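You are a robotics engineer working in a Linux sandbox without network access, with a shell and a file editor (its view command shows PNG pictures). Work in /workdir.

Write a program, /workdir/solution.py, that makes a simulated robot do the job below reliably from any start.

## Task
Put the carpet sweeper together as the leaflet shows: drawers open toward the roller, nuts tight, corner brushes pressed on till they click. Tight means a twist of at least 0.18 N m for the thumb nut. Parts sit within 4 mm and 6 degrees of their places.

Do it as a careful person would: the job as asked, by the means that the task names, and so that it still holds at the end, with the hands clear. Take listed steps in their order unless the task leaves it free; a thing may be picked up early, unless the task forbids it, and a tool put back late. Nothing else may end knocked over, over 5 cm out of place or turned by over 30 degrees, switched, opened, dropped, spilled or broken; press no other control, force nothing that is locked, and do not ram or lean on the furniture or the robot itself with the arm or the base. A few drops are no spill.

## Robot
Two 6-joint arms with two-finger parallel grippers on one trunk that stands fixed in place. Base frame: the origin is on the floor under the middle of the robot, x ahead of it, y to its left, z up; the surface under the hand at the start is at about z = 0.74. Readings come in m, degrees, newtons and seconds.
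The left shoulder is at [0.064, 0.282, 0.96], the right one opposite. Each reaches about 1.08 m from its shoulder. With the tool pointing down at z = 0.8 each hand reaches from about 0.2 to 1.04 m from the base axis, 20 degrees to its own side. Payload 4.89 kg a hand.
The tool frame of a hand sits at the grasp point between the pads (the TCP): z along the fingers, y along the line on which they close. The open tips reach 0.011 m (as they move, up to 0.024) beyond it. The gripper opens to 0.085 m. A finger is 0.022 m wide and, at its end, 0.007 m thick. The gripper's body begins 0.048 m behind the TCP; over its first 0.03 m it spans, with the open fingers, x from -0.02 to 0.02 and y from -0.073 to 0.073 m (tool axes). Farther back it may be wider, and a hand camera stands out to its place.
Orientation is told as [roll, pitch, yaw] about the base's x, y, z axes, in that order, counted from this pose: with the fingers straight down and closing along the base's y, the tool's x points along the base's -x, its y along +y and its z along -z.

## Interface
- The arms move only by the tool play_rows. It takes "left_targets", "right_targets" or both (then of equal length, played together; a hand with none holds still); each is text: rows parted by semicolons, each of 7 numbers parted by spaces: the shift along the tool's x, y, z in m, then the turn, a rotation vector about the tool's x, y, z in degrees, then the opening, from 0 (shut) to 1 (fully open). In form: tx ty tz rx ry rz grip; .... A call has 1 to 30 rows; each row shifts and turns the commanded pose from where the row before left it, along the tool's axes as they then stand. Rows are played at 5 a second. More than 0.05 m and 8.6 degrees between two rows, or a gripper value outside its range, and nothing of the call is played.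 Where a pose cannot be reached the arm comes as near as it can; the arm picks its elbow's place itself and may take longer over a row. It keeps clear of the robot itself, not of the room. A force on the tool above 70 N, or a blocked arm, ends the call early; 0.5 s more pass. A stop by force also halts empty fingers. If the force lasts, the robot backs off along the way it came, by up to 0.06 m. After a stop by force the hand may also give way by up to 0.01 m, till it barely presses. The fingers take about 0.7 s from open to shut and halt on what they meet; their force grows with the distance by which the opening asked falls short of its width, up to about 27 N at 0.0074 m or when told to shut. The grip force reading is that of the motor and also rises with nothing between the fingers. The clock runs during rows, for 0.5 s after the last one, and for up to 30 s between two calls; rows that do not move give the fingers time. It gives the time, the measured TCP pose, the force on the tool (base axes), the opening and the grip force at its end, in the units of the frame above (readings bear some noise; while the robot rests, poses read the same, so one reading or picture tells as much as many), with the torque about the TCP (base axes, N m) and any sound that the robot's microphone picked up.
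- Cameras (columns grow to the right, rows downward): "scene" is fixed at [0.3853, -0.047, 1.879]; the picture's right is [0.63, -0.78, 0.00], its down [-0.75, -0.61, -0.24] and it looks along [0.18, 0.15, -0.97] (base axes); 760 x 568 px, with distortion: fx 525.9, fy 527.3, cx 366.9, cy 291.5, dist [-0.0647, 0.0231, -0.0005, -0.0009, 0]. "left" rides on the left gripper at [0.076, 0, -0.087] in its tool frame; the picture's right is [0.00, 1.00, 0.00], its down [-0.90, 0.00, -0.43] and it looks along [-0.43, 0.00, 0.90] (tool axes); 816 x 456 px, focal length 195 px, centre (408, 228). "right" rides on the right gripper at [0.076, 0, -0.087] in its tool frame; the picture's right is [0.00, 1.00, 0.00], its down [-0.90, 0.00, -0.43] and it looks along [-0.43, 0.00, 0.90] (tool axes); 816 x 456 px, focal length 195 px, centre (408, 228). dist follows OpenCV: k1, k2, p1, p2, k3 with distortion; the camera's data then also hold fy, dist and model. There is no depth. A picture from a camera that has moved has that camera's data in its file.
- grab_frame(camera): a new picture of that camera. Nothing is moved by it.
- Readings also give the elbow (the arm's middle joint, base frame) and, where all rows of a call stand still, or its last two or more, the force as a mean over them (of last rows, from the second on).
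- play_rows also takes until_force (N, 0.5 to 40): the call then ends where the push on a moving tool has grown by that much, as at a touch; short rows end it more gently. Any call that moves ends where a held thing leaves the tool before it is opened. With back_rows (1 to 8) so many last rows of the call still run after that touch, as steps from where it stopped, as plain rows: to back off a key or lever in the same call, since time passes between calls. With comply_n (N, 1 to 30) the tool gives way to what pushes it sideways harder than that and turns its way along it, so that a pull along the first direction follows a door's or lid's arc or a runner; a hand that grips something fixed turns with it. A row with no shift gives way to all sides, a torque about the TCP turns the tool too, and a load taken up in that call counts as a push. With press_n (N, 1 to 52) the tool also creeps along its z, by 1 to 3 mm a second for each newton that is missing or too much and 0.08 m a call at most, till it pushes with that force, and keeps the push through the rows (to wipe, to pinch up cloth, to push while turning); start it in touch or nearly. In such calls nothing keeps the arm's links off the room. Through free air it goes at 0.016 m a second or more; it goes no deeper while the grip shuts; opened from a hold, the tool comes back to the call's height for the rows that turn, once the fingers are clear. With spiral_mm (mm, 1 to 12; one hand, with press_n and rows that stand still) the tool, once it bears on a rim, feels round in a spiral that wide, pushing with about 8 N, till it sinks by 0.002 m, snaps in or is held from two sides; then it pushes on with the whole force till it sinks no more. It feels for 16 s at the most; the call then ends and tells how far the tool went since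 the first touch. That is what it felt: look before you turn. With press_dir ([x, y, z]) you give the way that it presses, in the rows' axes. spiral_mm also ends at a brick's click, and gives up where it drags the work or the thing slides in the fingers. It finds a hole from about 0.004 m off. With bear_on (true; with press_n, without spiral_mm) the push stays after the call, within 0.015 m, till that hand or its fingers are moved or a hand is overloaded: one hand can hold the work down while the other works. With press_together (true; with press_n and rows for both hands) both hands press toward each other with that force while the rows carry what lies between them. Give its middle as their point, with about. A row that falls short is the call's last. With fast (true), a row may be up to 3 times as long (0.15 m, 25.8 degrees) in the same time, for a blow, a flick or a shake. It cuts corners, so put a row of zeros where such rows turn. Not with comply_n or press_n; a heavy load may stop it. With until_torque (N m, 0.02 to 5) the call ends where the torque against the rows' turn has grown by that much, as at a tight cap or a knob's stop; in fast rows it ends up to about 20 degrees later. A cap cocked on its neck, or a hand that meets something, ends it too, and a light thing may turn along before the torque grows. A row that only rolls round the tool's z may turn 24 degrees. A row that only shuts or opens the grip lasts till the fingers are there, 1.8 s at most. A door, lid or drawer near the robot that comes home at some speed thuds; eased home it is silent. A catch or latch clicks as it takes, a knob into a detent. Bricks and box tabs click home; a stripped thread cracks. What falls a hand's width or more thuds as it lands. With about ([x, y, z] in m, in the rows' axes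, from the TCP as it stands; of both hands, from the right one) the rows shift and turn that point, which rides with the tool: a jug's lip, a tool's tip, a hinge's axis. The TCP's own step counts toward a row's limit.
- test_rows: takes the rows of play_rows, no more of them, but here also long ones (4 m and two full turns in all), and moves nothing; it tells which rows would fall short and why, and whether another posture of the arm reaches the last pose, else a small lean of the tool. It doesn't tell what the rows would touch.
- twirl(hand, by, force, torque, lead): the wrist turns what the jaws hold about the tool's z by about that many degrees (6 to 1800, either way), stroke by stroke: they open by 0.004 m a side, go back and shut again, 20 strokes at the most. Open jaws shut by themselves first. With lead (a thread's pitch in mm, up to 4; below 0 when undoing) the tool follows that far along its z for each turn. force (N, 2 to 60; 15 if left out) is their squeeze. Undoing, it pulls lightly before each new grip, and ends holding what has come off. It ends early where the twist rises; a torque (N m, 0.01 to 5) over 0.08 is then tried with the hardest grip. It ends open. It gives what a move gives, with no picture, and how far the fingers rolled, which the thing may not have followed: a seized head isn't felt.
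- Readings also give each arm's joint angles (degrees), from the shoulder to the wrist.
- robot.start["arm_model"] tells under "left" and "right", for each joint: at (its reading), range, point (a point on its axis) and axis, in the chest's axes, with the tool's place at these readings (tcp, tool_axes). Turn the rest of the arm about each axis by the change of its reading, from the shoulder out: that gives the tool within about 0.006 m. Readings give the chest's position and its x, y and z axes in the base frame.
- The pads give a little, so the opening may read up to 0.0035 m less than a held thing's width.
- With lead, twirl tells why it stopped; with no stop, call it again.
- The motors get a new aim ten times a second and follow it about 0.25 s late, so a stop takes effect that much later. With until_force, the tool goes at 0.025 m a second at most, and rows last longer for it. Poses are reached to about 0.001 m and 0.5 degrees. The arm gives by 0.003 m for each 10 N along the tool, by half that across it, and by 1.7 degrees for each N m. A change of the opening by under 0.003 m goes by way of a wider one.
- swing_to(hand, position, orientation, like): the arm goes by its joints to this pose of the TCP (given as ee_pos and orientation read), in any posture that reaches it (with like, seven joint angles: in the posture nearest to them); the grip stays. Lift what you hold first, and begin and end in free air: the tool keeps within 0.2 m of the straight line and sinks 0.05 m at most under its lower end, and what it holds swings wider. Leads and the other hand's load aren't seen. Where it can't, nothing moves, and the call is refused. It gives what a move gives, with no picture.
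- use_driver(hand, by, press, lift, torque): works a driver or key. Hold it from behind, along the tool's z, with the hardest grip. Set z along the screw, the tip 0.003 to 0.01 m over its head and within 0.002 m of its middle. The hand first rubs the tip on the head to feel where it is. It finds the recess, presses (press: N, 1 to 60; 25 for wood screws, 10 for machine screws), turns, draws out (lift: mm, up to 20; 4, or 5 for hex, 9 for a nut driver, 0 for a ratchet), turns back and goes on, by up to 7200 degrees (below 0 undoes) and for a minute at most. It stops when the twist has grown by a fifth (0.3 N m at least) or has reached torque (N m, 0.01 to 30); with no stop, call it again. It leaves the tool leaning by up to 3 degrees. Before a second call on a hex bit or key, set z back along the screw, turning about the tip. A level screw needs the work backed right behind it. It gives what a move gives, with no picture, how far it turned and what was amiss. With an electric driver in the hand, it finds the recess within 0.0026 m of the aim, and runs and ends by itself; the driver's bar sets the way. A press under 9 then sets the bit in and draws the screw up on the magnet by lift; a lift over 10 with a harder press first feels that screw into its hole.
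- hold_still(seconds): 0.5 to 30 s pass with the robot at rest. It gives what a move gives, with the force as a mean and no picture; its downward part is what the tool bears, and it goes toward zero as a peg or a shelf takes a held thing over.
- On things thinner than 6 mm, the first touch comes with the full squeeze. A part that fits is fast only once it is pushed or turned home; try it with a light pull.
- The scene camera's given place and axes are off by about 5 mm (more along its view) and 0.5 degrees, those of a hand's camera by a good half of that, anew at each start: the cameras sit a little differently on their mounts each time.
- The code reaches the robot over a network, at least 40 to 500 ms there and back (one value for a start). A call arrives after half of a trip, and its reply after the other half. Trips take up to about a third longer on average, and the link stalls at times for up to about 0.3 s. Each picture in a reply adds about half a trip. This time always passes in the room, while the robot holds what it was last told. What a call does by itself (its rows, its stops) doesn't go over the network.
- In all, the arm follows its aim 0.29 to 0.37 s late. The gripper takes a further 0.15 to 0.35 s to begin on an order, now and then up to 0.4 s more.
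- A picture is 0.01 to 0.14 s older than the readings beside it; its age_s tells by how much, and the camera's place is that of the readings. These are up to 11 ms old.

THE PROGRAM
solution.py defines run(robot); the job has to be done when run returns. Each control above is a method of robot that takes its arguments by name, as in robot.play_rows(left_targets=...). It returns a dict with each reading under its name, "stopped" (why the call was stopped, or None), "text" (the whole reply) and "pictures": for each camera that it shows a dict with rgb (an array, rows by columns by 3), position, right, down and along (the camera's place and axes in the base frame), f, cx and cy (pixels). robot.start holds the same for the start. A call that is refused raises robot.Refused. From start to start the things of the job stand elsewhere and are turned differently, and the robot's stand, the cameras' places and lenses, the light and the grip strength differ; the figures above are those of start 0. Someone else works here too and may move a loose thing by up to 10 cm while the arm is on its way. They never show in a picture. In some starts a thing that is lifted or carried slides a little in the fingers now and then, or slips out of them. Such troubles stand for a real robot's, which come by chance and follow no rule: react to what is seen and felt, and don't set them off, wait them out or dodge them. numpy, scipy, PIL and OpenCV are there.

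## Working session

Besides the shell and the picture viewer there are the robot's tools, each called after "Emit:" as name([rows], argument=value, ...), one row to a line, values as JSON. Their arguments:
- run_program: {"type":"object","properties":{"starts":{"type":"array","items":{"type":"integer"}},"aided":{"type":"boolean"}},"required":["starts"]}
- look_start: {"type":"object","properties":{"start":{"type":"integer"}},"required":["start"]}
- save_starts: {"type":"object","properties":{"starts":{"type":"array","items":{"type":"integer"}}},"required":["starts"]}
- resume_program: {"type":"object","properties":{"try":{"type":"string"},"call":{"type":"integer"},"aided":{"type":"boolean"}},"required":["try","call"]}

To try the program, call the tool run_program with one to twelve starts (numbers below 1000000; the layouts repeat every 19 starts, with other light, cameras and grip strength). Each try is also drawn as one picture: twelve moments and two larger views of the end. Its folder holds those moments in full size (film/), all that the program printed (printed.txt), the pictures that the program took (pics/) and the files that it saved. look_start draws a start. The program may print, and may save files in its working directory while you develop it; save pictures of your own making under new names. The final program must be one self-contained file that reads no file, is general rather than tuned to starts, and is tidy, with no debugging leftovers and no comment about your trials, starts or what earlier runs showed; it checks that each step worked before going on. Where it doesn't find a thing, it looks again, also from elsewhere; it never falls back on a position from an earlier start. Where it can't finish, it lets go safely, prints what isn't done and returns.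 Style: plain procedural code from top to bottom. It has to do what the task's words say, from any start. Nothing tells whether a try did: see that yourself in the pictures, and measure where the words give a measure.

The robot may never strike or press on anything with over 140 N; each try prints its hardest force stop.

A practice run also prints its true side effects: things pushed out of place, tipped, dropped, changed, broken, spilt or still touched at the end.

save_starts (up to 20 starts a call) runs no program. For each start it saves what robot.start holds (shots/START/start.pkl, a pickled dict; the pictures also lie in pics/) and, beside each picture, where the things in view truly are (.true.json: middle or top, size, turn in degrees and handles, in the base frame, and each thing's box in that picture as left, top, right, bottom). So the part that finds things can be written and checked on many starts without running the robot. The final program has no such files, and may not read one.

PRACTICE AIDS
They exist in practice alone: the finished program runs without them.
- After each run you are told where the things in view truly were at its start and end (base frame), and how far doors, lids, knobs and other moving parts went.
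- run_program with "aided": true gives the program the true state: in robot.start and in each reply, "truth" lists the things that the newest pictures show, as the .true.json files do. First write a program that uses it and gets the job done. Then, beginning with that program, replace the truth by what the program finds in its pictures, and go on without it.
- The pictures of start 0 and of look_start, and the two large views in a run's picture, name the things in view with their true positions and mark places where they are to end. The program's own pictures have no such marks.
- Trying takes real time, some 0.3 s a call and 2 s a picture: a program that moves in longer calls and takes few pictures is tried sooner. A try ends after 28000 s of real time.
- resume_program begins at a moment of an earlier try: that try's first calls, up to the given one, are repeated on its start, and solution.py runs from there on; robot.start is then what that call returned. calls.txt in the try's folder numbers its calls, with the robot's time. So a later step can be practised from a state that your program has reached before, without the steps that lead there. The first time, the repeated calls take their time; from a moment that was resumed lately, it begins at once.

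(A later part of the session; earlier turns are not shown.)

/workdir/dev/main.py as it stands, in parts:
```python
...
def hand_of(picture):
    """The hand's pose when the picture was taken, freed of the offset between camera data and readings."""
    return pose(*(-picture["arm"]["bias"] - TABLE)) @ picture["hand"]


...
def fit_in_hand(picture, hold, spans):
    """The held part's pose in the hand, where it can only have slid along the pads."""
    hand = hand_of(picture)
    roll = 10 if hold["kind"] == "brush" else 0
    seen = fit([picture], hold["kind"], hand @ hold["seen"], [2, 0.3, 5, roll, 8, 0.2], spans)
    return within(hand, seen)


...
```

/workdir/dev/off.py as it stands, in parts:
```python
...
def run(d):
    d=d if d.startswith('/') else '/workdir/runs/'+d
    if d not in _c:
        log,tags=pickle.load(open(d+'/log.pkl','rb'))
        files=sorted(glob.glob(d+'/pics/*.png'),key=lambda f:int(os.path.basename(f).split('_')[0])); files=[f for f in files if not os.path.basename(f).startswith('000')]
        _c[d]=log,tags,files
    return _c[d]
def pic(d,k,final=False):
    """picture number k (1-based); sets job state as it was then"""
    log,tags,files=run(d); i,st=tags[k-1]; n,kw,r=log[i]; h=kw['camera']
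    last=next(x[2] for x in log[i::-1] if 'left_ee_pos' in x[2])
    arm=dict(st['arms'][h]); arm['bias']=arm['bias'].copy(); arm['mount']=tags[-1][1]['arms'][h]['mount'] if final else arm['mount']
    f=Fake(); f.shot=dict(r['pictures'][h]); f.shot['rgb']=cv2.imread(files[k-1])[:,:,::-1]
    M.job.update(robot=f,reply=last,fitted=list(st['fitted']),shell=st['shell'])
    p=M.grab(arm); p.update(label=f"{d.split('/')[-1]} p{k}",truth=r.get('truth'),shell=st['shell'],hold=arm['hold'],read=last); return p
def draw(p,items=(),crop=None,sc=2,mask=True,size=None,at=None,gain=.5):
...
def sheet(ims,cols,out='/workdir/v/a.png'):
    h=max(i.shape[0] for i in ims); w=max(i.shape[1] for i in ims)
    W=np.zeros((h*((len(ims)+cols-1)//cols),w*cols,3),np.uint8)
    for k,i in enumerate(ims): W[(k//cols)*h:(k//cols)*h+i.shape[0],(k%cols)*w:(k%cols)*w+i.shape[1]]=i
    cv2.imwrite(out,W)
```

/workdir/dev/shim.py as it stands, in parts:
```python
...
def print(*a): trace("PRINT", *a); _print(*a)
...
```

```bash
cd /workdir && cat dev/shim.py dev/off.py dev/summ.py dev/inhand.py; ls runs dev; nproc; free -g; df -h /workdir
```

```text
# ======== development shim (not part of the final program)
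import pickle as _pickle, traceback as _tb
np.set_printoptions(precision=1, suppress=True, linewidth=200)
_run = run; _lines = []; _tags = []
def _fmt(a): return " ".join(f"{x:.2f}" if isinstance(x, (float, np.floating)) else " ".join(str(x).split()) for x in a)
def trace(*a): _lines.append(f"[{len(job['robot'].log) - 1} p{job['robot'].pics}] " + _fmt(a))
def note(*a): trace(*a)
_print = print
def print(*a): trace("PRINT", *a); _print(*a)
class _Rec:
    def __init__(s, r):
        s._r = r; s.start = r.start; s.Refused = r.Refused; s.log = [('start', {}, s._strip(r.start))]; s.pics = 0
    def _strip(s, d):
        d = dict(d)
        if 'pictures' in d: d['pictures'] = {k: {a: b for a, b in v.items() if a != 'rgb'} for k, v in d['pictures'].items()}
        return d
    def __getattr__(s, n):
        def f(**kw):
            r = getattr(s._r, n)(**kw); s.log.append((n, kw, s._strip(r)))
            if n == 'grab_frame':
                s.pics += 1
                _tags.append((len(s.log) - 1, {'shell': job.get('shell'), 'fitted': list(job['fitted']), 'arms': {a['name']: {k: (dict(v) if isinstance(v, dict) else np.copy(v) if isinstance(v, np.ndarray) else v) for k, v in a.items()} for a in job['arms']}}))
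            elif r.get('stopped') and 'as was asked' not in r['stopped']: trace('STOP', n, r['stopped'])
            if 'heard' in r.get('text', ''): trace('HEARD', [l for l in r['text'].split('\n') if 'heard' in l])
            return r
        return f
def run(robot):
    rec = _Rec(robot)
    try: _run(rec)
    except Exception: print(_tb.format_exc())
    finally:
        _pickle.dump((rec.log, _tags), open('log.pkl', 'wb')); open('trace.txt', 'w').write('\n'.join(_lines) + '\n')
"""offline helpers: load logged pictures (by the trace's p number) through main.grab"""
import sys,pickle,glob,numpy as np,cv2,os,json
sys.path.insert(0,'/workdir/dev')
import main as M
np.set_printoptions(precision=2,suppress=True,linewidth=200)
class Fake:
    def grab_frame(s,camera): return {'pictures':{camera:s.shot}}
_c={}
def run(d):
    d=d if d.startswith('/') else '/workdir/runs/'+d
    if d not in _c:
        log,tags=pickle.load(open(d+'/log.pkl','rb'))
        files=sorted(glob.glob(d+'/pics/*.png'),key=lambda f:int(os.path.basename(f).split('_')[0])); files=[f for f in files if not os.path.basename(f).startswith('000')]
        _c[d]=log,tags,files
    return _c[d]
def pic(d,k,final=False):
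    """picture number k (1-based); sets job state as it was then"""
    log,tags,files=run(d); i,st=tags[k-1]; n,kw,r=log[i]; h=kw['camera']
    last=next(x[2] for x in log[i::-1] if 'left_ee_pos' in x[2])
    arm=dict(st['arms'][h]); arm['bias']=arm['bias'].copy(); arm['mount']=tags[-1][1]['arms'][h]['mount'] if final else arm['mount']
    f=Fake(); f.shot=dict(r['pictures'][h]); f.shot['rgb']=cv2.imread(files[k-1])[:,:,::-1]
    M.job.update(robot=f,reply=last,fitted=list(st['fitted']),shell=st['shell'])
    p=M.grab(arm); p.update(label=f"{d.split('/')[-1]} p{k}",truth=r.get('truth'),shell=st['shell'],hold=arm['hold'],read=last); return p
def draw(p,items=(),crop=None,sc=2,mask=True,size=None,at=None,gain=.5):
    im=np.clip((p['image'][:,:,::-1]*gain)**.7*255,0,255).astype(np.uint8)
    im=cv2.resize(im,None,fx=sc,fy=sc,interpolation=cv2.INTER_CUBIC)
    if mask:
        cs,_=cv2.findContours(cv2.resize(np.uint8(p['free']),None,fx=sc,fy=sc,interpolation=cv2.INTER_NEAREST),cv2.RETR_LIST,cv2.CHAIN_APPROX_SIMPLE); cv2.drawContours(im,cs,-1,(255,0,255),1)
    c=None if at is None else M.project(p,np.array([at],float))[0][0]
    for kind,F in items:
        e=M.edges(p,kind,F,2)
        if len(e)==0: continue
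        uv=M.project(p,e[:,:3])[0]; c=uv.mean(0) if c is None else c
        for (u,v),r in zip(uv,e):
            cv2.circle(im,(int((u+.5)*sc),int((v+.5)*sc)),1,(0,255,0) if r[7]>.1 and abs(r[6])<1.3 and r[8]>.15 else (255,255,0),-1)
    if size is not None:
        c=(408,228) if c is None else c
        x=int(np.clip(c[0]-size[0]/2,0,816-size[0])); y=int(np.clip(c[1]-size[1]/2,0,456-size[1])); crop=(x,y,x+size[0],y+size[1])
    if crop: im=im[int(crop[1]*sc):int(crop[3]*sc),int(crop[0]*sc):int(crop[2]*sc)]
    im=np.ascontiguousarray(im); cv2.putText(im,p['label'],(3,12),0,.4,(255,255,255),1)
    return im
def sheet(ims,cols,out='/workdir/v/a.png'):
    h=max(i.shape[0] for i in ims); w=max(i.shape[1] for i in ims)
    W=np.zeros((h*((len(ims)+cols-1)//cols),w*cols,3),np.uint8)
    for k,i in enumerate(ims): W[(k//cols)*h:(k//cols)*h+i.shape[0],(k%cols)*w:(k%cols)*w+i.shape[1]]=i
    cv2.imwrite(out,W)
import sys,glob,re,numpy as np
for f in sorted(sum((glob.glob(f'/workdir/runs/{a}*/trace.txt') for a in sys.argv[1:]),[])):
    L=open(f).read().split('\n'); out=[]; cur=''
    for l in L:
        w=l.split()
        if len(w)<4: continue
        v=lambda: re.search(r'\[([^\]]*)\]',l[l.index(']')+1:]).group(1).split()
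        if w[2]=='plan': out.append(cur); cur=w[3][0].upper()+('>' if 'spot' in l else '<' if 'source' in l else '')+':'
        elif w[2]=='lowered': cur+=' '+v()[2]+('!' if 'True' in l else '')
        elif w[2]=='eased': cur+='~'+v()[2]+('!' if 'True' in l else '')
        elif w[2]=='pressed': cur+=' P'+w[3]+('!' if 'True' in l else '')
        elif w[2]=='slid' : cur+=' s'+v()[2]
        elif w[2]=='seated' and float(w[-1])<.7: cur+=' a'+w[-1]
        elif w[2]=='twirl' and 'torque' in l: cur+=' T'
        elif w[2]=='PRINT': cur+=' <'+' '.join(w[5:11])+'>'
        elif w[2]=='FORCED': cur+=' DROP'
    print(f.split('/')[-2],'|'.join(out[1:]+[cur]))
"""true in-hand positions from aided runs"""
from off import *
NAME=dict(drawer='dust drawer',roller='brush roller',wheel='sweeper wheel',plate='axle plate',nut='thumb nut',brush='corner brush')
for d in sys.argv[1:]:
    log,tags,_=run(d); prev=None
    for k,(i,st) in enumerate(tags,1):
        n,kw,r=log[i]; h=kw['camera']; a=st['arms'][h]
        if not a['hold']: prev=None; continue
        M.job['reply']=next(x[2] for x in log[i::-1] if 'left_ee_pos' in x[2]); H=M.read_pose(a)
        c=[(M.place(np.linalg.inv(H),1000*np.array(t['centre'])-M.TABLE),t) for t in r.get('truth') or [] if t['name']==NAME[a['hold']['kind']]]
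        if not c: continue
        c,t=min(c,key=lambda c:np.linalg.norm(c[0]))
        if prev is None: prev=c; first=a['hold']['part']
        if np.linalg.norm(c-prev)>1.8: print(d,'p%d'%k,a['hold']['kind'],'moved',c-prev,'tilt',t['tilt']); prev=c
dev:
bias.py
bias2.py
build.py
cal0.pkl
collect.py
exp2.py
exp3.py
explib.py
g_shell.pkl
g_shell2.pkl
g_shell3.pkl
inhand.py
m_parts.py
m_shell.py
m_shell2.py
m_shell3.py
main.py
main_old.py
meas.py
mont.py
off.py
ortho.py
plans.py
seated.py
shim.py
summ.py
t.py
t2.py

runs:
002_start0
003_start0
004_start0
005_start0
006_start0
007_start0
008_start0
009_start0
010_start0
011_start1
011_start10
011_start4
011_start9
012_start0
012_start1
013_start0
013_start1
013_start13
013_start5
014_start0
014_start5
015_start0
015_start10
015_start13
015_start18
015_start2
015_start3
015_start4
015_start5
015_start7
015_start9
016_start11
016_start12
016_start13
016_start2
016_start5
016_start6
016_start8
016_start9
017_start1
017_start10
017_start14
017_start15
017_start16
017_start17
017_start2
017_start7
2
               total        used        free      shared  buff/cache   available
Mem:               3           0           3           0           0           3
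Swap:              0           0           0
Filesystem      Size  Used Avail Use% Mounted on
/dev/vda        252G  4.2G   77G   6% /
```

View /workdir/start0/pics/000_scene.png

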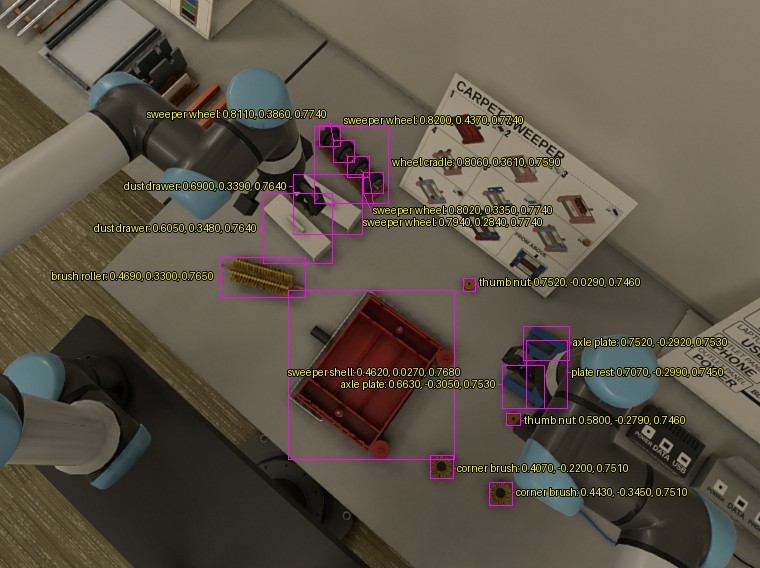

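```bash
cd /workdir && python3 dev/summ.py 017; grep -n "in hand drawer\|lowered drawer\|PRINT\|slid" runs/017_start10/trace.txt | head -60
```

```text
017_start1 D: 35.4 -0.5|D: -0.5|R: -0.1|W: 4.6~3.5~-0. a0.65|W: 5.~0.4|W: 0.3|W: 0.2|P: -0.|P>:|P: <the plate isn't where it was.>|P: 0.1|N: 6. T T|N: 11.2~11.2 11.1~11. 10.6~6.1 T T|B: 0.1!|B: 0.1! <is put together.>
017_start10 D: -0.7|D>:|D: 4. 4.1 4. 4. 4.1 4.1 38.7 3.8 3.9 4.1 <the drawer doesn't go into its> s-7.7|D: 3.8 3.7 3.6 3.4 39.4 9.8 <the drawer slipped out of the>|D>: s-7.9|D: -0.5|R: s1.3 2.2~1. a0.53|W: 0.4|W: 4.5~0.2|W: 0.|W<: 0.2|W: s-4.5 0.5|P: 0.4|P: 9.4 17.5 18.4 0.1|N: 6.3 T T|N: 10.6~5.9 T T|B: -0.2!|B: 9.1 9.2 9.3 0.2! <is put together.>
017_start14 D: -0.6|D: s-3. -0.5|R: -0.3|W: 0.|W: 0.2|W: -0.|W: -0.|P: 0.4|P: <the right hand was stopped: stopped>|P>:|P: 0.2|N: 6.1 T T|N: 10.7~6. T T|B: -0.2!|B: 9.1 s1. -0.7! <is put together.>
017_start15 D: 35.2 34.8 -0.5|D: -0.5|R: s2. 2.2~1.7 a0.56|W: 4.8~0.3|W: -0.3|W: 0.3|W: 3.9~-0.1|P: 0.3|P: 0.4|N: 6.3 T T|N: 10.4~6.1 T T|B: -0.1!|B: -0.2! <is put together.>
017_start16 D: -0.3|D: -0.3|R: -0.3 a0.63|W: -0.2|W: 4.4~0.|W: 0.2|W: 0.1|P: 0.5|P: 0.2|N: 10.5~6. T T|N: <the nut isn't where it was.>|N: 10.~6.2 T T|B: -0.3!|B: 0.3! <is put together.>
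017_start17 D: -0.6|D: -0.2|R: -0.3|W: -0.2|W: s-3.8 0.5|W: 0.|W: 0.1|P: 0.3|P: 0.2|N: 6.1 T T|N: 11.~10.9 10.3~6.1 T T|B: 0.1!|B: -0.! <is put together.>
017_start2 D: -0.4|D: <the drawer isn't where it was.>|D: -0.4|R: -0.1 a0.55|W: 3.7~0.|W: 3.6~-0.1 a0.65|W: 0.1|W: 4.3~0.2|P: 16.9 0.1|P: -0.|N: 6.3 T T|N: 6. T T|B: -0.1!|B: -0.1! <is put together.>
017_start7 D: -0.1|D: 6.8 -0.4|R: 1.8 a0.54|W: -0.1|W: 0.6|W: 0.1|W: 0.|P: 0.1|P: 0.1|N: 11.3~11.3 6.3 T T|N>:|N: 6.2 T T|B: 0.!|B: -0.6! <is put together.>
12:[83 p25] in hand drawer [-0.4 -0.1 0.2 0. 0.4 0.1] 0.27 0.89 0.89 0.89 8.10
13:[86 p26] in hand drawer [ 0.2 0.1 0.1 -0. -0. 0.1] 0.42 0.72 0.74 0.74 8.10
15:[90 p27] in hand drawer [ 0.2 0.1 0.2 -0. -0.1 0.1] 0.40 0.72 0.72 0.72 8.10
16:[91 p27] lowered drawer [ 0.1 -0.8 -0.7 -0.1 -0.1 0.1] False
27:[116 p34] in hand drawer [-0.1 -0.1 -0.2 0. 0.1 0.2] 0.18 0.91 0.90 0.90 8.30
28:[119 p35] in hand drawer [-0.1 0.1 -0.3 -0. 0.1 0.2] 0.50 0.91 0.94 0.94 8.30
40:[145 p41] in hand drawer [ 0.2 0.2 -0.2 -0. -0.1 0.2] 0.22 0.95 0.95 0.95 7.90
41:[149 p42] in hand drawer [ 0.2 0. -3.4 0. -0.7 0.1] 1.38 0.36 0.64 0.64 7.90
43:[153 p43] in hand drawer [-0.2 -0. -3.6 0. -0.1 0.1] 1.39 0.50 0.60 0.62 7.90
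44:[154 p43] lowered drawer [ 0.1 0.4 4. -0. -0. 0.1] False
45:[157 p44] in hand drawer [-0.2 -0. -3.5 0. 0. 0.1] 1.36 0.53 0.53 0.52 7.90
46:[158 p44] lowered drawer [ 0.5 -0.1 4.1 -0. -0. -0. ] False
47:[161 p45] in hand drawer [-0.1 -0. -3.5 0. -0.1 0.1] 1.37 0.47 0.51 0.51 7.90
48:[162 p45] lowered drawer [ 0.2 0. 4. -0. -0. -0. ] False
49:[165 p46] in hand drawer [-0.1 -0. -3.6 0. -0.1 0.1] 1.41 0.49 0.53 0.53 7.90
50:[166 p46] lowered drawer [ 0. 0.1 4. -0. -0. -0.1] False
51:[169 p47] in hand drawer [-0.1 -0. -3.6 0. -0.2 0.1] 1.40 0.38 0.52 0.49 7.90
52:[170 p47] lowered drawer [ 0.2 0.4 4.1 -0. -0. -0. ] False
53:[173 p48] in hand drawer [-0.2 0. -3.4 0. 0. 0.1] 1.31 0.44 0.49 0.44 7.90
54:[174 p48] lowered drawer [-0.4 0.9 4.1 -0. -0. -0. ] False
55:[178 p49] in hand drawer [ 0.3 0. -3.4 0. -0.7 0.1] 1.38 0.36 0.63 0.63 7.90
57:[182 p50] in hand drawer [-0.1 -0.1 -3.7 0. -0.1 0.1] 1.46 0.44 0.51 0.51 7.90
58:[183 p50] lowered drawer [-0.8 0.1 38.7 -0. -0. 0. ] False
59:[186 p51] in hand drawer [-0. -0. -3.8 0. -0.1 0.1] 1.48 0.33 0.58 0.58 7.90
60:[187 p51] lowered drawer [-0.3 0.5 3.8 -0. 0.1 -0.2] False
61:[190 p52] in hand drawer [-0. -0. -3.6 0. -0. 0.1] 1.39 0.38 0.58 0.57 7.90
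62:[191 p52] lowered drawer [-0.1 0.6 3.9 -0. 0.1 -0.1] False
63:[194 p53] in hand drawer [-0. -0. -3.4 0. -0.1 0.1] 1.33 0.40 0.58 0.57 7.90
64:[195 p53] lowered drawer [-0.5 0.3 4.1 -0. 0.1 -0.1] False
65:[196 p53] PRINT Trying again: the drawer doesn't go into its place.
66:[200 p54] in hand drawer [ 0.2 0.1 -7.7 -0. 0.1 0.2] 2.76 0.06 1.00 1.00 7.90
67:[200 p54] slid drawer [ 0.2 0.1 -7.7 -0. 0.1 0.2]
82:[240 p64] in hand drawer [ 0.2 0.1 -0.3 -0. -0.1 0.2] 0.26 0.94 0.95 0.95 8.20
83:[244 p65] in hand drawer [ 0.3 -0.1 -3. 0. -0.8 0.1] 1.32 0.44 0.53 0.53 8.20
85:[248 p66] in hand drawer [-0.2 -0.1 -3.3 0. 0.1 0.1] 1.33 0.56 0.60 0.61 8.20
86:[249 p66] lowered drawer [-0.6 0.3 3.8 -0.1 -0. 0.2] False
87:[252 p67] in hand drawer [-0.2 -0.1 -3.5 0. 0.1 0.1] 1.38 0.56 0.61 0.60 8.20
88:[253 p67] lowered drawer [-0.2 0.5 3.7 0.3 -0. -0.2] False
89:[256 p68] in hand drawer [-0.2 -0.2 -3.4 0. 0.1 0.1] 1.36 0.55 0.60 0.60 8.20
90:[257 p68] lowered drawer [-0.2 0.6 3.6 0.3 0.1 -0.2] False
91:[260 p69] in hand drawer [-0.1 -0.2 -3.4 0. 0. 0.2] 1.37 0.56 0.60 0.60 8.20
92:[261 p69] lowered drawer [-0.5 0.1 3.4 0.1 -0. -0. ] False
93:[264 p70] in hand drawer [-0. -0.2 -3.4 0. -0.2 0.1] 1.38 0.57 0.61 0.61 8.20
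94:[265 p70] lowered drawer [ 0.6 1.1 39.4 0.2 -0.1 0.2] False
95:[268 p71] in hand drawer [-0.1 -0.1 -3.4 0. 0. 0.1] 1.35 0.56 0.63 0.61 8.20
96:[269 p71] lowered drawer [-0.7 0.3 9.8 0.4 0.2 -0.2] False
97:[272 p71] PRINT Trying again: the drawer slipped out of the fingers.
103:[299 p78] in hand drawer [ 0.1 0.1 -0.2 -0. -0.2 0.1] 0.14 0.62 0.62 0.62 8.00
104:[302 p79] in hand drawer [ 0.6 0.6 -7.9 -0. -0.1 0.1] 2.87 0.04 1.00 1.00 8.00
105:[302 p79] slid drawer [ 0.6 0.6 -7.9 -0. -0.1 0.1]
117:[336 p87] in hand drawer [-0.2 -0.3 -0.2 0. 0.1 0.1] 0.30 1.00 1.00 1.00 7.80
118:[339 p88] in hand drawer [ 0.1 -0.1 1.1 0. -0.8 -0. ] 0.78 0.12 0.14 0.12 7.80
120:[343 p89] in hand drawer [ 0.6 -0.1 0.7 0. -0.2 0. ] 0.71 0.26 0.29 0.29 7.80
121:[344 p89] lowered drawer [ 0.4 0.1 -0.5 0. -0. -0.1] False
135:[374 p96] slid roller [0.6 0.1 1.3 0. 1.2 0.2]
212:[528 p134] slid wheel [-2. 0.1 -4.5 0. 0. -0. ]
333:[755 p186] PRINT The sweeper is put together.
```

```bash
cd /workdir/dev && python3 inhand.py 017_start1 017_start10 017_start14 017_start15 017_start16 017_start17 017_start2 017_start7 015_start0 015_start3 015_start4 015_start10 015_start13 015_start18 015_start5 015_start9
```

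```text
017_start10 p42 drawer moved [-0.18 -0.14 -4.3 ] tilt 0
017_start10 p54 drawer moved [-0.67 -0.76 -3.  ] tilt 0
017_start10 p65 drawer moved [-0.39  0.17 -4.8 ] tilt 0
017_start10 p79 drawer moved [ 0.7  -0.33 -7.36] tilt 0
017_start10 p134 wheel moved [-0.8  -0.37 -4.43] tilt 91
017_start14 p34 drawer moved [ 0.11 -0.03 -2.7 ] tilt 0
017_start17 p57 wheel moved [ 0.65 -0.21 -4.89] tilt 90
015_start0 p50 wheel moved [-0.22  0.75 -5.2 ] tilt 90
015_start0 p51 wheel moved [ 0.65 -0.74 -6.43] tilt 90
015_start0 p78 plate moved [ 0.69  0.12 -2.13] tilt 2
015_start3 p49 drawer moved [ 0.19  0.04 -6.91] tilt 1
015_start3 p64 wheel moved [ 0.03  0.81 -2.6 ] tilt 90
015_start4 p70 wheel moved [-0.11 -0.31 -5.8 ] tilt 90
015_start10 p43 drawer moved [ 0.27  0.52 -5.3 ] tilt 0
015_start10 p78 wheel moved [ 0.02  0.15 -4.91] tilt 90
015_start10 p98 wheel moved [-1.64 -0.37 -5.7 ] tilt 90
015_start10 p160 plate moved [ 0.98 -0.5  -4.1 ] tilt 4
```

```bash
cd /workdir/dev && cat > t.py <<'E'
from off import *
ims=[]
for k in (41,42,43,44,87,88,89,65):
    p=pic('017_start10',k); h=p['hold']; H=M.hand_of(p)
    s=M.fit_in_hand(p,h,(4,3,2,1.5,1.5))
    ims.append(draw(p,[('drawer',H@s)],size=(440,300),sc=1.6 if 0 else 1,at=None))
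sheet(ims,3)
E
python3 t.py
```

```text
(no output)
```

View /workdir/v/a.png

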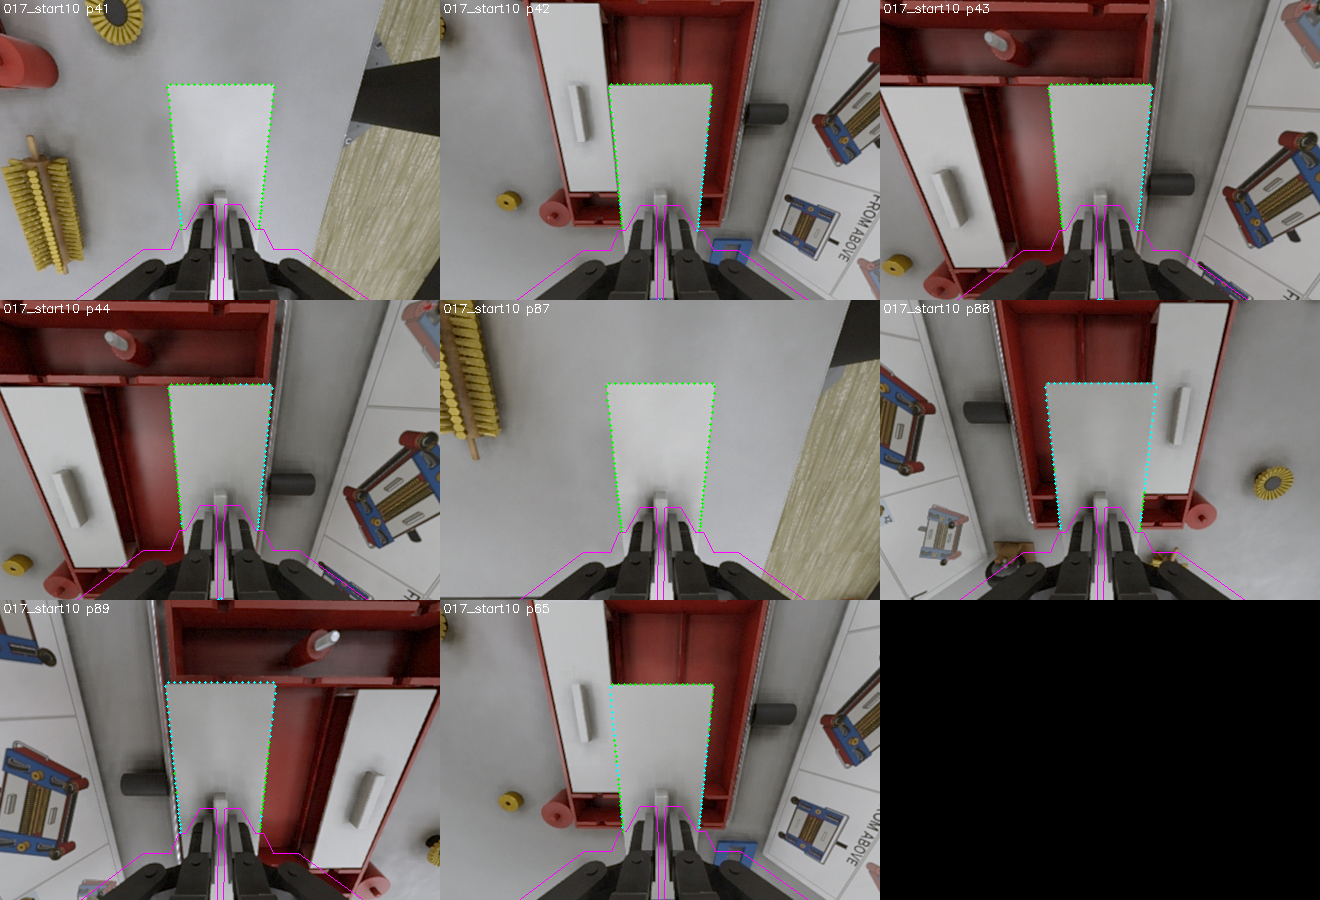

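```bash
cd /workdir && grep -n -B8 -A32 "left the tool" runs/017_start14/trace.txt | cut -c1-220 | head -80; grep -l "left the tool" runs/*/trace.txt
```

```text
127-[311 p85] height plate 9.45 0.95
128-[311 p85] close look plate [ 799.9 -345. 10. 90. ] [ 799.7 -344.8 10. 90. ]
129-[311 p85] plan plate [ 799.7 -344.8 10. -90. 0. -0. ] right [-90. 0. -0.] [ 782.2 -164.6 59.1 1.7 -0. 0. ] []
130-[315 p86] confirm plate [-0.3 0.1 0. ] 0.99
131-[317 p86] width 58.00
132-[318 p87] confirm plate [ 0.2 -0.1 -0.2] 0.98
133-[318 p87] held [-0.1 0. 0.9 -0.1 -0. -0. ] -0.06 -0.17 [ 0.2 -0.1 -0.3 0. 0.2 -0.1]
134-[322 p88] in hand plate [-0. -0.1 -0.7 0. -0. 0. ] 0.45 0.94 0.98 0.98 58.00
135:[324 p88] STOP play_rows stopped in row 12 (right hand): the held thing left the tool; the commanded pose is now the measured one
136:[324 p88] PRINT Trying again: the right hand was stopped: stopped in row 12 (right hand): the held thing left the tool; the commanded pose is now the measured one.
137-[329 p89] shell [ 0.3 -0.1 -0.1] 0.90
138-[338 p92] stray? plate 0.95 [ 786.6 -225.6 27.5 134.5 -13.7 -12.5]
139-[341 p93] plan plate [ 786.6 -225.6 27.5 -45.5 13.7 12.5] right [-45.5 13.7 12.5] [532. 180. 20.3 0. 0. 0. ] ['spot']
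140-[346 p93] width 58.40
141-[347 p94] held [-0.3 0. -0.8 0. 0.1 -0. ] -0.86 0.10 [-0.2 -0.5 -0. -0. -0. 0.3]
142-[351 p95] in hand plate [-0. -0.2 -0.6 -0. -0.3 0.2] 0.62 0.81 0.89 0.89 58.40
143-[354 p96] in hand plate [ 0.1 -0. -0.7 -0. -0.1 0.2] 0.51 0.98 1.00 1.00 58.40
144-[356 p96] set down [ 1.6 -0.1 -0.4 0.2 -0.1 0.2]
145-[369 p99] stray? plate 1.00 [489.3 179.8 -0.9 0.6 0.1 0.2]
146-[375 p101] height plate -0.99 1.00
147-[375 p101] height plate -1.77 0.52
148-[375 p101] height plate -1.74 0.54
149-[375 p101] close look plate [489.3 179.8 -0.9 0.6] [489.3 179.7 -0. 0.5]
150-[375 p101] plan plate [489.3 179.7 -0. 0.5 0. 0. ] right [0.5 0. 0. ] [ 781.9 -165. 59.1 1.6 -0. 0. ] []
151-[381 p102] confirm plate [-0.6 -0.3 0.1] 1.00
152-[383 p102] width 58.00
153-[384 p103] confirm plate [0.2 0.8 0.2] 1.00
154-[384 p103] held [-0.1 0. -0.3 -0.2 0.1 0. ] -0.35 0.24 [ 0.4 -0.3 -0.8 -0. 0. 0.2]
155-[388 p104] in hand plate [-0.1 0.1 -0.3 -0. -0.1 0.1] 0.24 1.00 1.00 1.00 58.00
156-[391 p105] in hand plate [-0.1 0. -0.4 -0. -0.1 0.1] 0.27 0.95 0.94 0.94 58.00
157-[391 p105] shell [-0.2 0.3 0.1] 1.00
158-[395 p106] in hand plate [ 0. 0.1 -0. -0. -0. 0.1] 0.19 0.98 0.98 0.98 58.00
159-[396 p106] lowered plate [ 0.5 0.7 0.2 0. -0. 0.1] False
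160-[401 p107] shell [-0.4 -0.3 0. ] 1.00
161-[401 p107] seated plate [ 0.8 0.2 -0. 0. 0. 0.3] 0.99
162-[401 p107] leads nut [ 603. -293. -0. -0.] [ 548. -150. -0. 0.]
163-[404 p108] close look nut [ 602.5 -293.2 -0. -0. ] [ 601.9 -294.6 -0. -0. ]
164-[404 p108] plan nut [ 601.9 -294.6 -0. -0. -0. 0. ] right [-0. -0. 0.] [731.6 48.2 71.3 31.7 -0. 0. ] []
165-[408 p109] confirm nut [0.1 0.2 0. ] 0.82
166-[410 p109] width 25.80
167-[411 p110] confirm nut [ 0.3 0.1 -0. ] 0.79
168-[411 p110] held [-0.4 0. 0.1 0.3 -0. 0. ] -0.01 0.14 [ 0. 0. 0.6 -0. -3.4 0. ]
runs/014_start0/trace.txt
runs/015_start0/trace.txt
runs/016_start12/trace.txt
runs/016_start2/trace.txt
runs/016_start6/trace.txt
runs/017_start14/trace.txt
```

```bash
cd /workdir && for r in 014_start0 015_start0 016_start12 016_start2 016_start6; do echo == $r; grep -n -B3 -A3 "left the tool" runs/$r/trace.txt | cut -c1-200 | head -16; done; cd dev; python3 - <<'E'
from off import *
log,tags,_=run('017_start14')
for i in (322,323,324,325):
    n,kw,r=log[i]; print(i,n,{k:(v if not isinstance(v,str) else v[:60]) for k,v in kw.items()}); print(r.get('text','')[:900])
print(log[0][2]['truth'])
E
```

```text
== 014_start0
27-[110 p32] confirm drawer [ 0. -0. -0.3] 0.91
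28-[110 p32] held [-0.3 0. 0.4 0. -0.3 0. ] -0.01 0.03 [ 0.1 -0. 0.1 0. -0.2 0. ]
29-[114 p33] in hand drawer [ 0. 0. -0.1 -0. -0. -0.1] 0.14 0.90 0.90 0.90 8.10
30:[116 p33] STOP play_rows stopped in row 10 (left hand): the held thing left the tool; the commanded pose is now the measured one
31:[116 p33] PRINT Trying again: the left hand was stopped: stopped in row 10 (left hand): the held thing left the tool; the commanded pose is now the measured one.
32-[119 p34] close look drawer [523.5 265.3 0. 0. ] [570.7 339.3 0. 94.6]
33-[122 p35] confirm drawer [-0.1 -0.6 0. ] 1.00
34-[122 p35] drawer side 0.82
== 015_start0
135-[310 p82] width 57.70
136-[311 p83] confirm plate [-0.3 0. 0. ] 0.99
137-[311 p83] held [-0.2 0. 0.7 0.1 -0. 0. ] -0.06 0.18 [ 0.2 -0. -0.5 0. -0.1 0.2]
138:[312 p83] STOP play_rows stopped in row 4 (right hand): the held thing left the tool; the commanded pose is now the measured one
139-[314 p83] PRINT Trying again: the plate slipped out of the fingers.
140-[319 p84] close look plate [ 758.1 -335.8 0. 0. ] [ 752. -293.9 10. 97.9]
141-[319 p84] plan plate [ 752. -293.9 10. -82.1] right [-82.1 -0. ] [565.8 67.2 59.1 93.3 0. ] []
== 016_start12
152-[294 p74] in hand brush [ 0.1 -0.1 0.5 -0.9 -0.4 -0. ] 0.47 0.78 0.84 0.86 44.70
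153-[294 p74] TRIAL brush spiral 0 -1.50 shell moved [-0.1 -0. 0.3]
154-[295 p74] before [ 0.3 -1.4 9.4 0.1 -0. 0.3] F [0.2 0.2 1.1] t 461.0 w 44.7 stopped in row 7 (right hand): the force on the tool changed by as much as was asked; the commanded pose now lies on the
155:[296 p74] STOP play_rows stopped in row 2 (right hand): the held thing left the tool; the commanded pose is now the measured one
156:[296 p74] after [ 4.5 4.5 -6.4 1.2 -0.2 -0.1] F [ 0.6 -0.4 0.6] t 472.4 w 57.0 stopped in row 2 (right hand): the held thing left the tool; the commanded pose is now the measured one []
157-[297 p75] in hand brush [-1.9 -0.1 6.7 14.9 -4. -0. ] 7.46 0.13 0.39 0.59 57.00
158-[298 p75] HEARD ['heard: snap']
159-[302 p76] shell [-1.8 -0.4 -0.6] 1.00
== 016_start2
132-[261 p66] in hand brush [-0.1 -0. 0.3 0.1 0.1 0. ] 0.11 1.00 1.00 1.00 44.00
133-[261 p66] TRIAL brush spiral 1.50 0 shell moved [ 0. 0.1 -0.1]
134-[262 p66] before [ 2.4 1. 8. -0. -0. -0.1] F [ 0. -0.8 0.6] t 433.3 w 44.0 stopped in row 9 (right hand): the force on the tool changed by as much as was asked; the commanded pose now lies on the 
135:[263 p66] STOP play_rows stopped in row 2 (right hand): the held thing left the tool; the commanded pose is now the measured one
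136-[263 p66] HEARD ['heard: snap']
137:[263 p66] after [ 0.4 -0.6 -34. -0. 0.4 0.2] F [-0.5 0.2 -0.8] t 440.9 w 41.4 stopped in row 2 (right hand): the held thing left the tool; the commanded pose is now the measured one []
138-[263 p66] PRINT Trying again: the brush slipped out of the fingers.
139-[270 p67] close look brush [521.4 96.6 0. 0. ]
140-[275 p68] close look brush [ 588. -320.3 -0. 0. ] [ 588.5 -320.1 0. -0. ]
== 016_start6
152-[290 p74] in hand brush [-0. 0. 0.2 0.3 -0.8 0. ] 0.22 0.92 0.98 0.98 45.10
153-[290 p74] TRIAL brush spiral 0 -1.50 shell moved [-0.6 -0. -0.1]
154-[291 p74] before [-0.7 -2.5 9. -0.1 -0.1 0. ] F [ 0.2 -0.2 0.9] t 503.8 w 45.1 stopped in row 8 (right hand): the force on the tool changed by as much as was asked; the commanded pose now lies on 
155:[292 p74] STOP play_rows stopped in row 2 (right hand): the held thing left the tool; the commanded pose is now the measured one
156-[292 p74] HEARD ['heard: snap']
157:[292 p74] after [ -0.3 0.6 -33.8 -0.1 -0.1 0. ] F [-0.4 -0.2 -0.2] t 511.6 w 41.7 stopped in row 2 (right hand): the held thing left the tool; the commanded pose is now the measured one []
158-[292 p74] PRINT Trying again: the brush slipped out of the fingers.
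159-[297 p75] close look brush [ 640.2 -136.9 0. 0. ]
160-[325 p83] leads brush
322 grab_frame {'camera': 'right'}
taken
323 test_rows {'right_targets': '0.077584 0.001519 -0.003761 0.000641 0.040756 -22.923551 0.0'}
every row is in reach
324 play_rows {'right_targets': '0.023872 0.000467 -0.001157 0.000187 0.012537 -7.053400 0.00'}
time: 437.1
left_ee_pos: [0.4292, 0.4811, 1.0385]
left_orientation: [-0.2, 0.1, 0.0]
left_ft_force: [0.0, -0.3, 0.6]
left_ft_torque: [0.05, 0.0, 0.05]
left_opening: 0.0262
left_gripper_force: 0.0
left_joint angles: [-30.5, -18.2, 0.0, 120.4, 102.0, 89.9, -30.5]
left_elbow: [-0.0495, 0.3453, 1.3645]
right_ee_pos: [0.8037, -0.1505, 0.8512]
right_orientation: [-0.2, 0.2, -19.6]
right_ft_force: [0.6, -0.7, -0.3]
right_ft_torque: [0.07, -0.01, -0.01]
right_opening: 0.0
right_gripper_force: 22.4
right_joint angles: [10.2, 48.4, 0.0, 63.8, 112.0, 90.1, 29.9]
right_elbow: [0.3691, -0.3571, 1.2409]
right joints allow a turn about the tool's z of: [140.0, -200.0]
chest position: [-0.0001, -0.0004, 0.9601]
chest axes: [[1.0, 0.0007, -0.0001], [-0.0007, 1.0, 0.0005], [0.0001, -0.0005, 1.0]]
stopped in row 12 (right hand): the held thing left the tool; the commanded pose is now the measured one
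325 play_rows {'right_targets': '0.000000 0.000000 0.000000 0.000000 0.000000 0.000000 0.7764'}
time: 439.3
left_ee_pos: [0.4295, 0.481, 1.0378]
left_orientation: [-0.2, 0.2, 0.0]
left_ft_force: [0.0, 0.4, -0.8]
left_mean force: [0.11, -0.1, 0.04]
left_ft_torque: [0.0, 0.0, 0.0]
left_opening: 0.0262
left_gripper_force: 0.1
left_joint angles: [-30.4, -18.1, 0.0, 120.4, 102.1, 89.9, -30.5]
left_elbow: [-0.0495, 0.3453, 1.3645]
right_ee_pos: [0.8035, -0.1514, 0.8526]
right_orientation: [-0.2, 0.1, -20.2]
right_ft_force: [-0.4, 0.5, -0.7]
right_mean force: [-0.13, 0.02, -0.17]
right_ft_torque: [0.0, 0.02, -0.02]
right_opening: 0.0662
right_gripper_force: 0.1
right_joint angles: [10.1, 48.2, 0.0, 64.0, 112.1, 90.1, 30.4]
right_elbow: [0.3694, -0.3572, 1.2445]
right joints allow a turn about the tool's z of: [140.0, -200.0]
chest position: [-0.0002, -0.0001, 0.9601]
chest axes: [[1.0, 0.0, 0.0], [0.0, 1.0, 0.0], [0.0, 0.0, 1.0]]
[{'name': 'sweeper shell', 'centre': [0.746, -0.06, 0.768], 'size': [0.295, 0.283, 0.057], 'yaw': -88.0, 'tilt': 0, 'foot_top_z': [0.74, 0.797]}, {'name': 'brush roller', 'centre': [0.597, 0.244, 0.765], 'size': [0.049, 0.054, 0.194], 'yaw': 18.0, 'tilt': 90, 'foot_top_z': [0.74, 0.789]}, {'name': 'sweeper wheel', 'centre': [0.888, 0.292, 0.774], 'size': [0.054, 0.054, 0.041], 'yaw': 180.0, 'tilt': 90, 'foot_top_z': [0.738, 0.809]}, {'name': 'sweeper wheel', 'centre': [0.887, 0.24, 0.774], 'size': [0.054, 0.054, 0.041], 'yaw': 180.0, 'tilt': 90, 'foot_top_z': [0.738, 0.809]}, {'name': 'sweeper wheel', 'centre': [0.887, 0.188, 0.774], 'size': [0.054, 0.054, 0.041], 'yaw': 180.0, 'tilt': 90, 'foot_top_z': [0.738, 0.809]}, {'name': 'sweeper wheel', 'centre': [0.886, 0.136, 0.774], 'size': [0.054, 0.054, 0.041], 'yaw': 180.0, 'tilt': 90, 'foot_top_z': [0.738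, 0.809]}, {'name': 'dust drawer', 'centre': [0.715, 0.202, 0.764], 'size': [0.166, 0.054, 0.048], 'yaw': -102.0, 'tilt': 0, 'foot_top_z': [0.74, 0.788], 'handles': [[0.715, 0.202, 0.782]]}, {'name': 'axle plate', 'centre': [0.8, -0.345, 0.753], 'size': [0.058, 0.188, 0.007], 'yaw': 0.0, 'tilt': 0, 'foot_top_z': [0.75, 0.757]}, {'name': 'dust drawer', 'centre': [0.805, 0.205, 0.764], 'size': [0.166, 0.054, 0.048], 'yaw': -90.0, 'tilt': 0, 'foot_top_z': [0.74, 0.788], 'handles': [[0.805, 0.205, 0.782]]}, {'name': 'axle plate', 'centre': [0.89, -0.345, 0.753], 'size': [0.058, 0.188, 0.007], 'yaw': 0.0, 'tilt': 0, 'foot_top_z': [0.75, 0.757]}, {'name': 'thumb nut', 'centre': [0.55, -0.15, 0.746], 'size': [0.026, 0.026, 0.013], 'yaw': 61.0, 'tilt': 0, 'foot_top_z': [0.74, 0.753]}, {'name': 'corner brush', 'centre': [0.519, -0.467, 0.751], 'size': [0.046, 0.046, 0.022], 'yaw': 16.0, 'tilt': 0, 'foot_top_z': [0.74, 0.761]}, {'name': 'thumb nut', 'centre': [0.603, -0.294, 0.746], 'size': [0.026, 0.026, 0.013], 'yaw': 38.0, 'tilt': 0, 'foot_top_z': [0.74, 0.753]}, {'name': 'corner brush', 'centre': [0.516, -0.031, 0.751], 'size': [0.046, 0.046, 0.022], 'yaw': -52.0, 'tilt': 0, 'foot_top_z': [0.74, 0.761]}, {'name': 'white plug', 'centre': [0.667, -0.539, 0.745], 'size': [0.016, 0.01, 0.045], 'yaw': 0.0, 'tilt': 90, 'foot_top_z': [0.74, 0.75]}, {'name': 'blue plug', 'centre': [0.62, -0.567, 0.746], 'size': [0.015, 0.013, 0.049], 'yaw': 0.0, 'tilt': 90, 'foot_top_z': [0.74, 0.753]}]
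```

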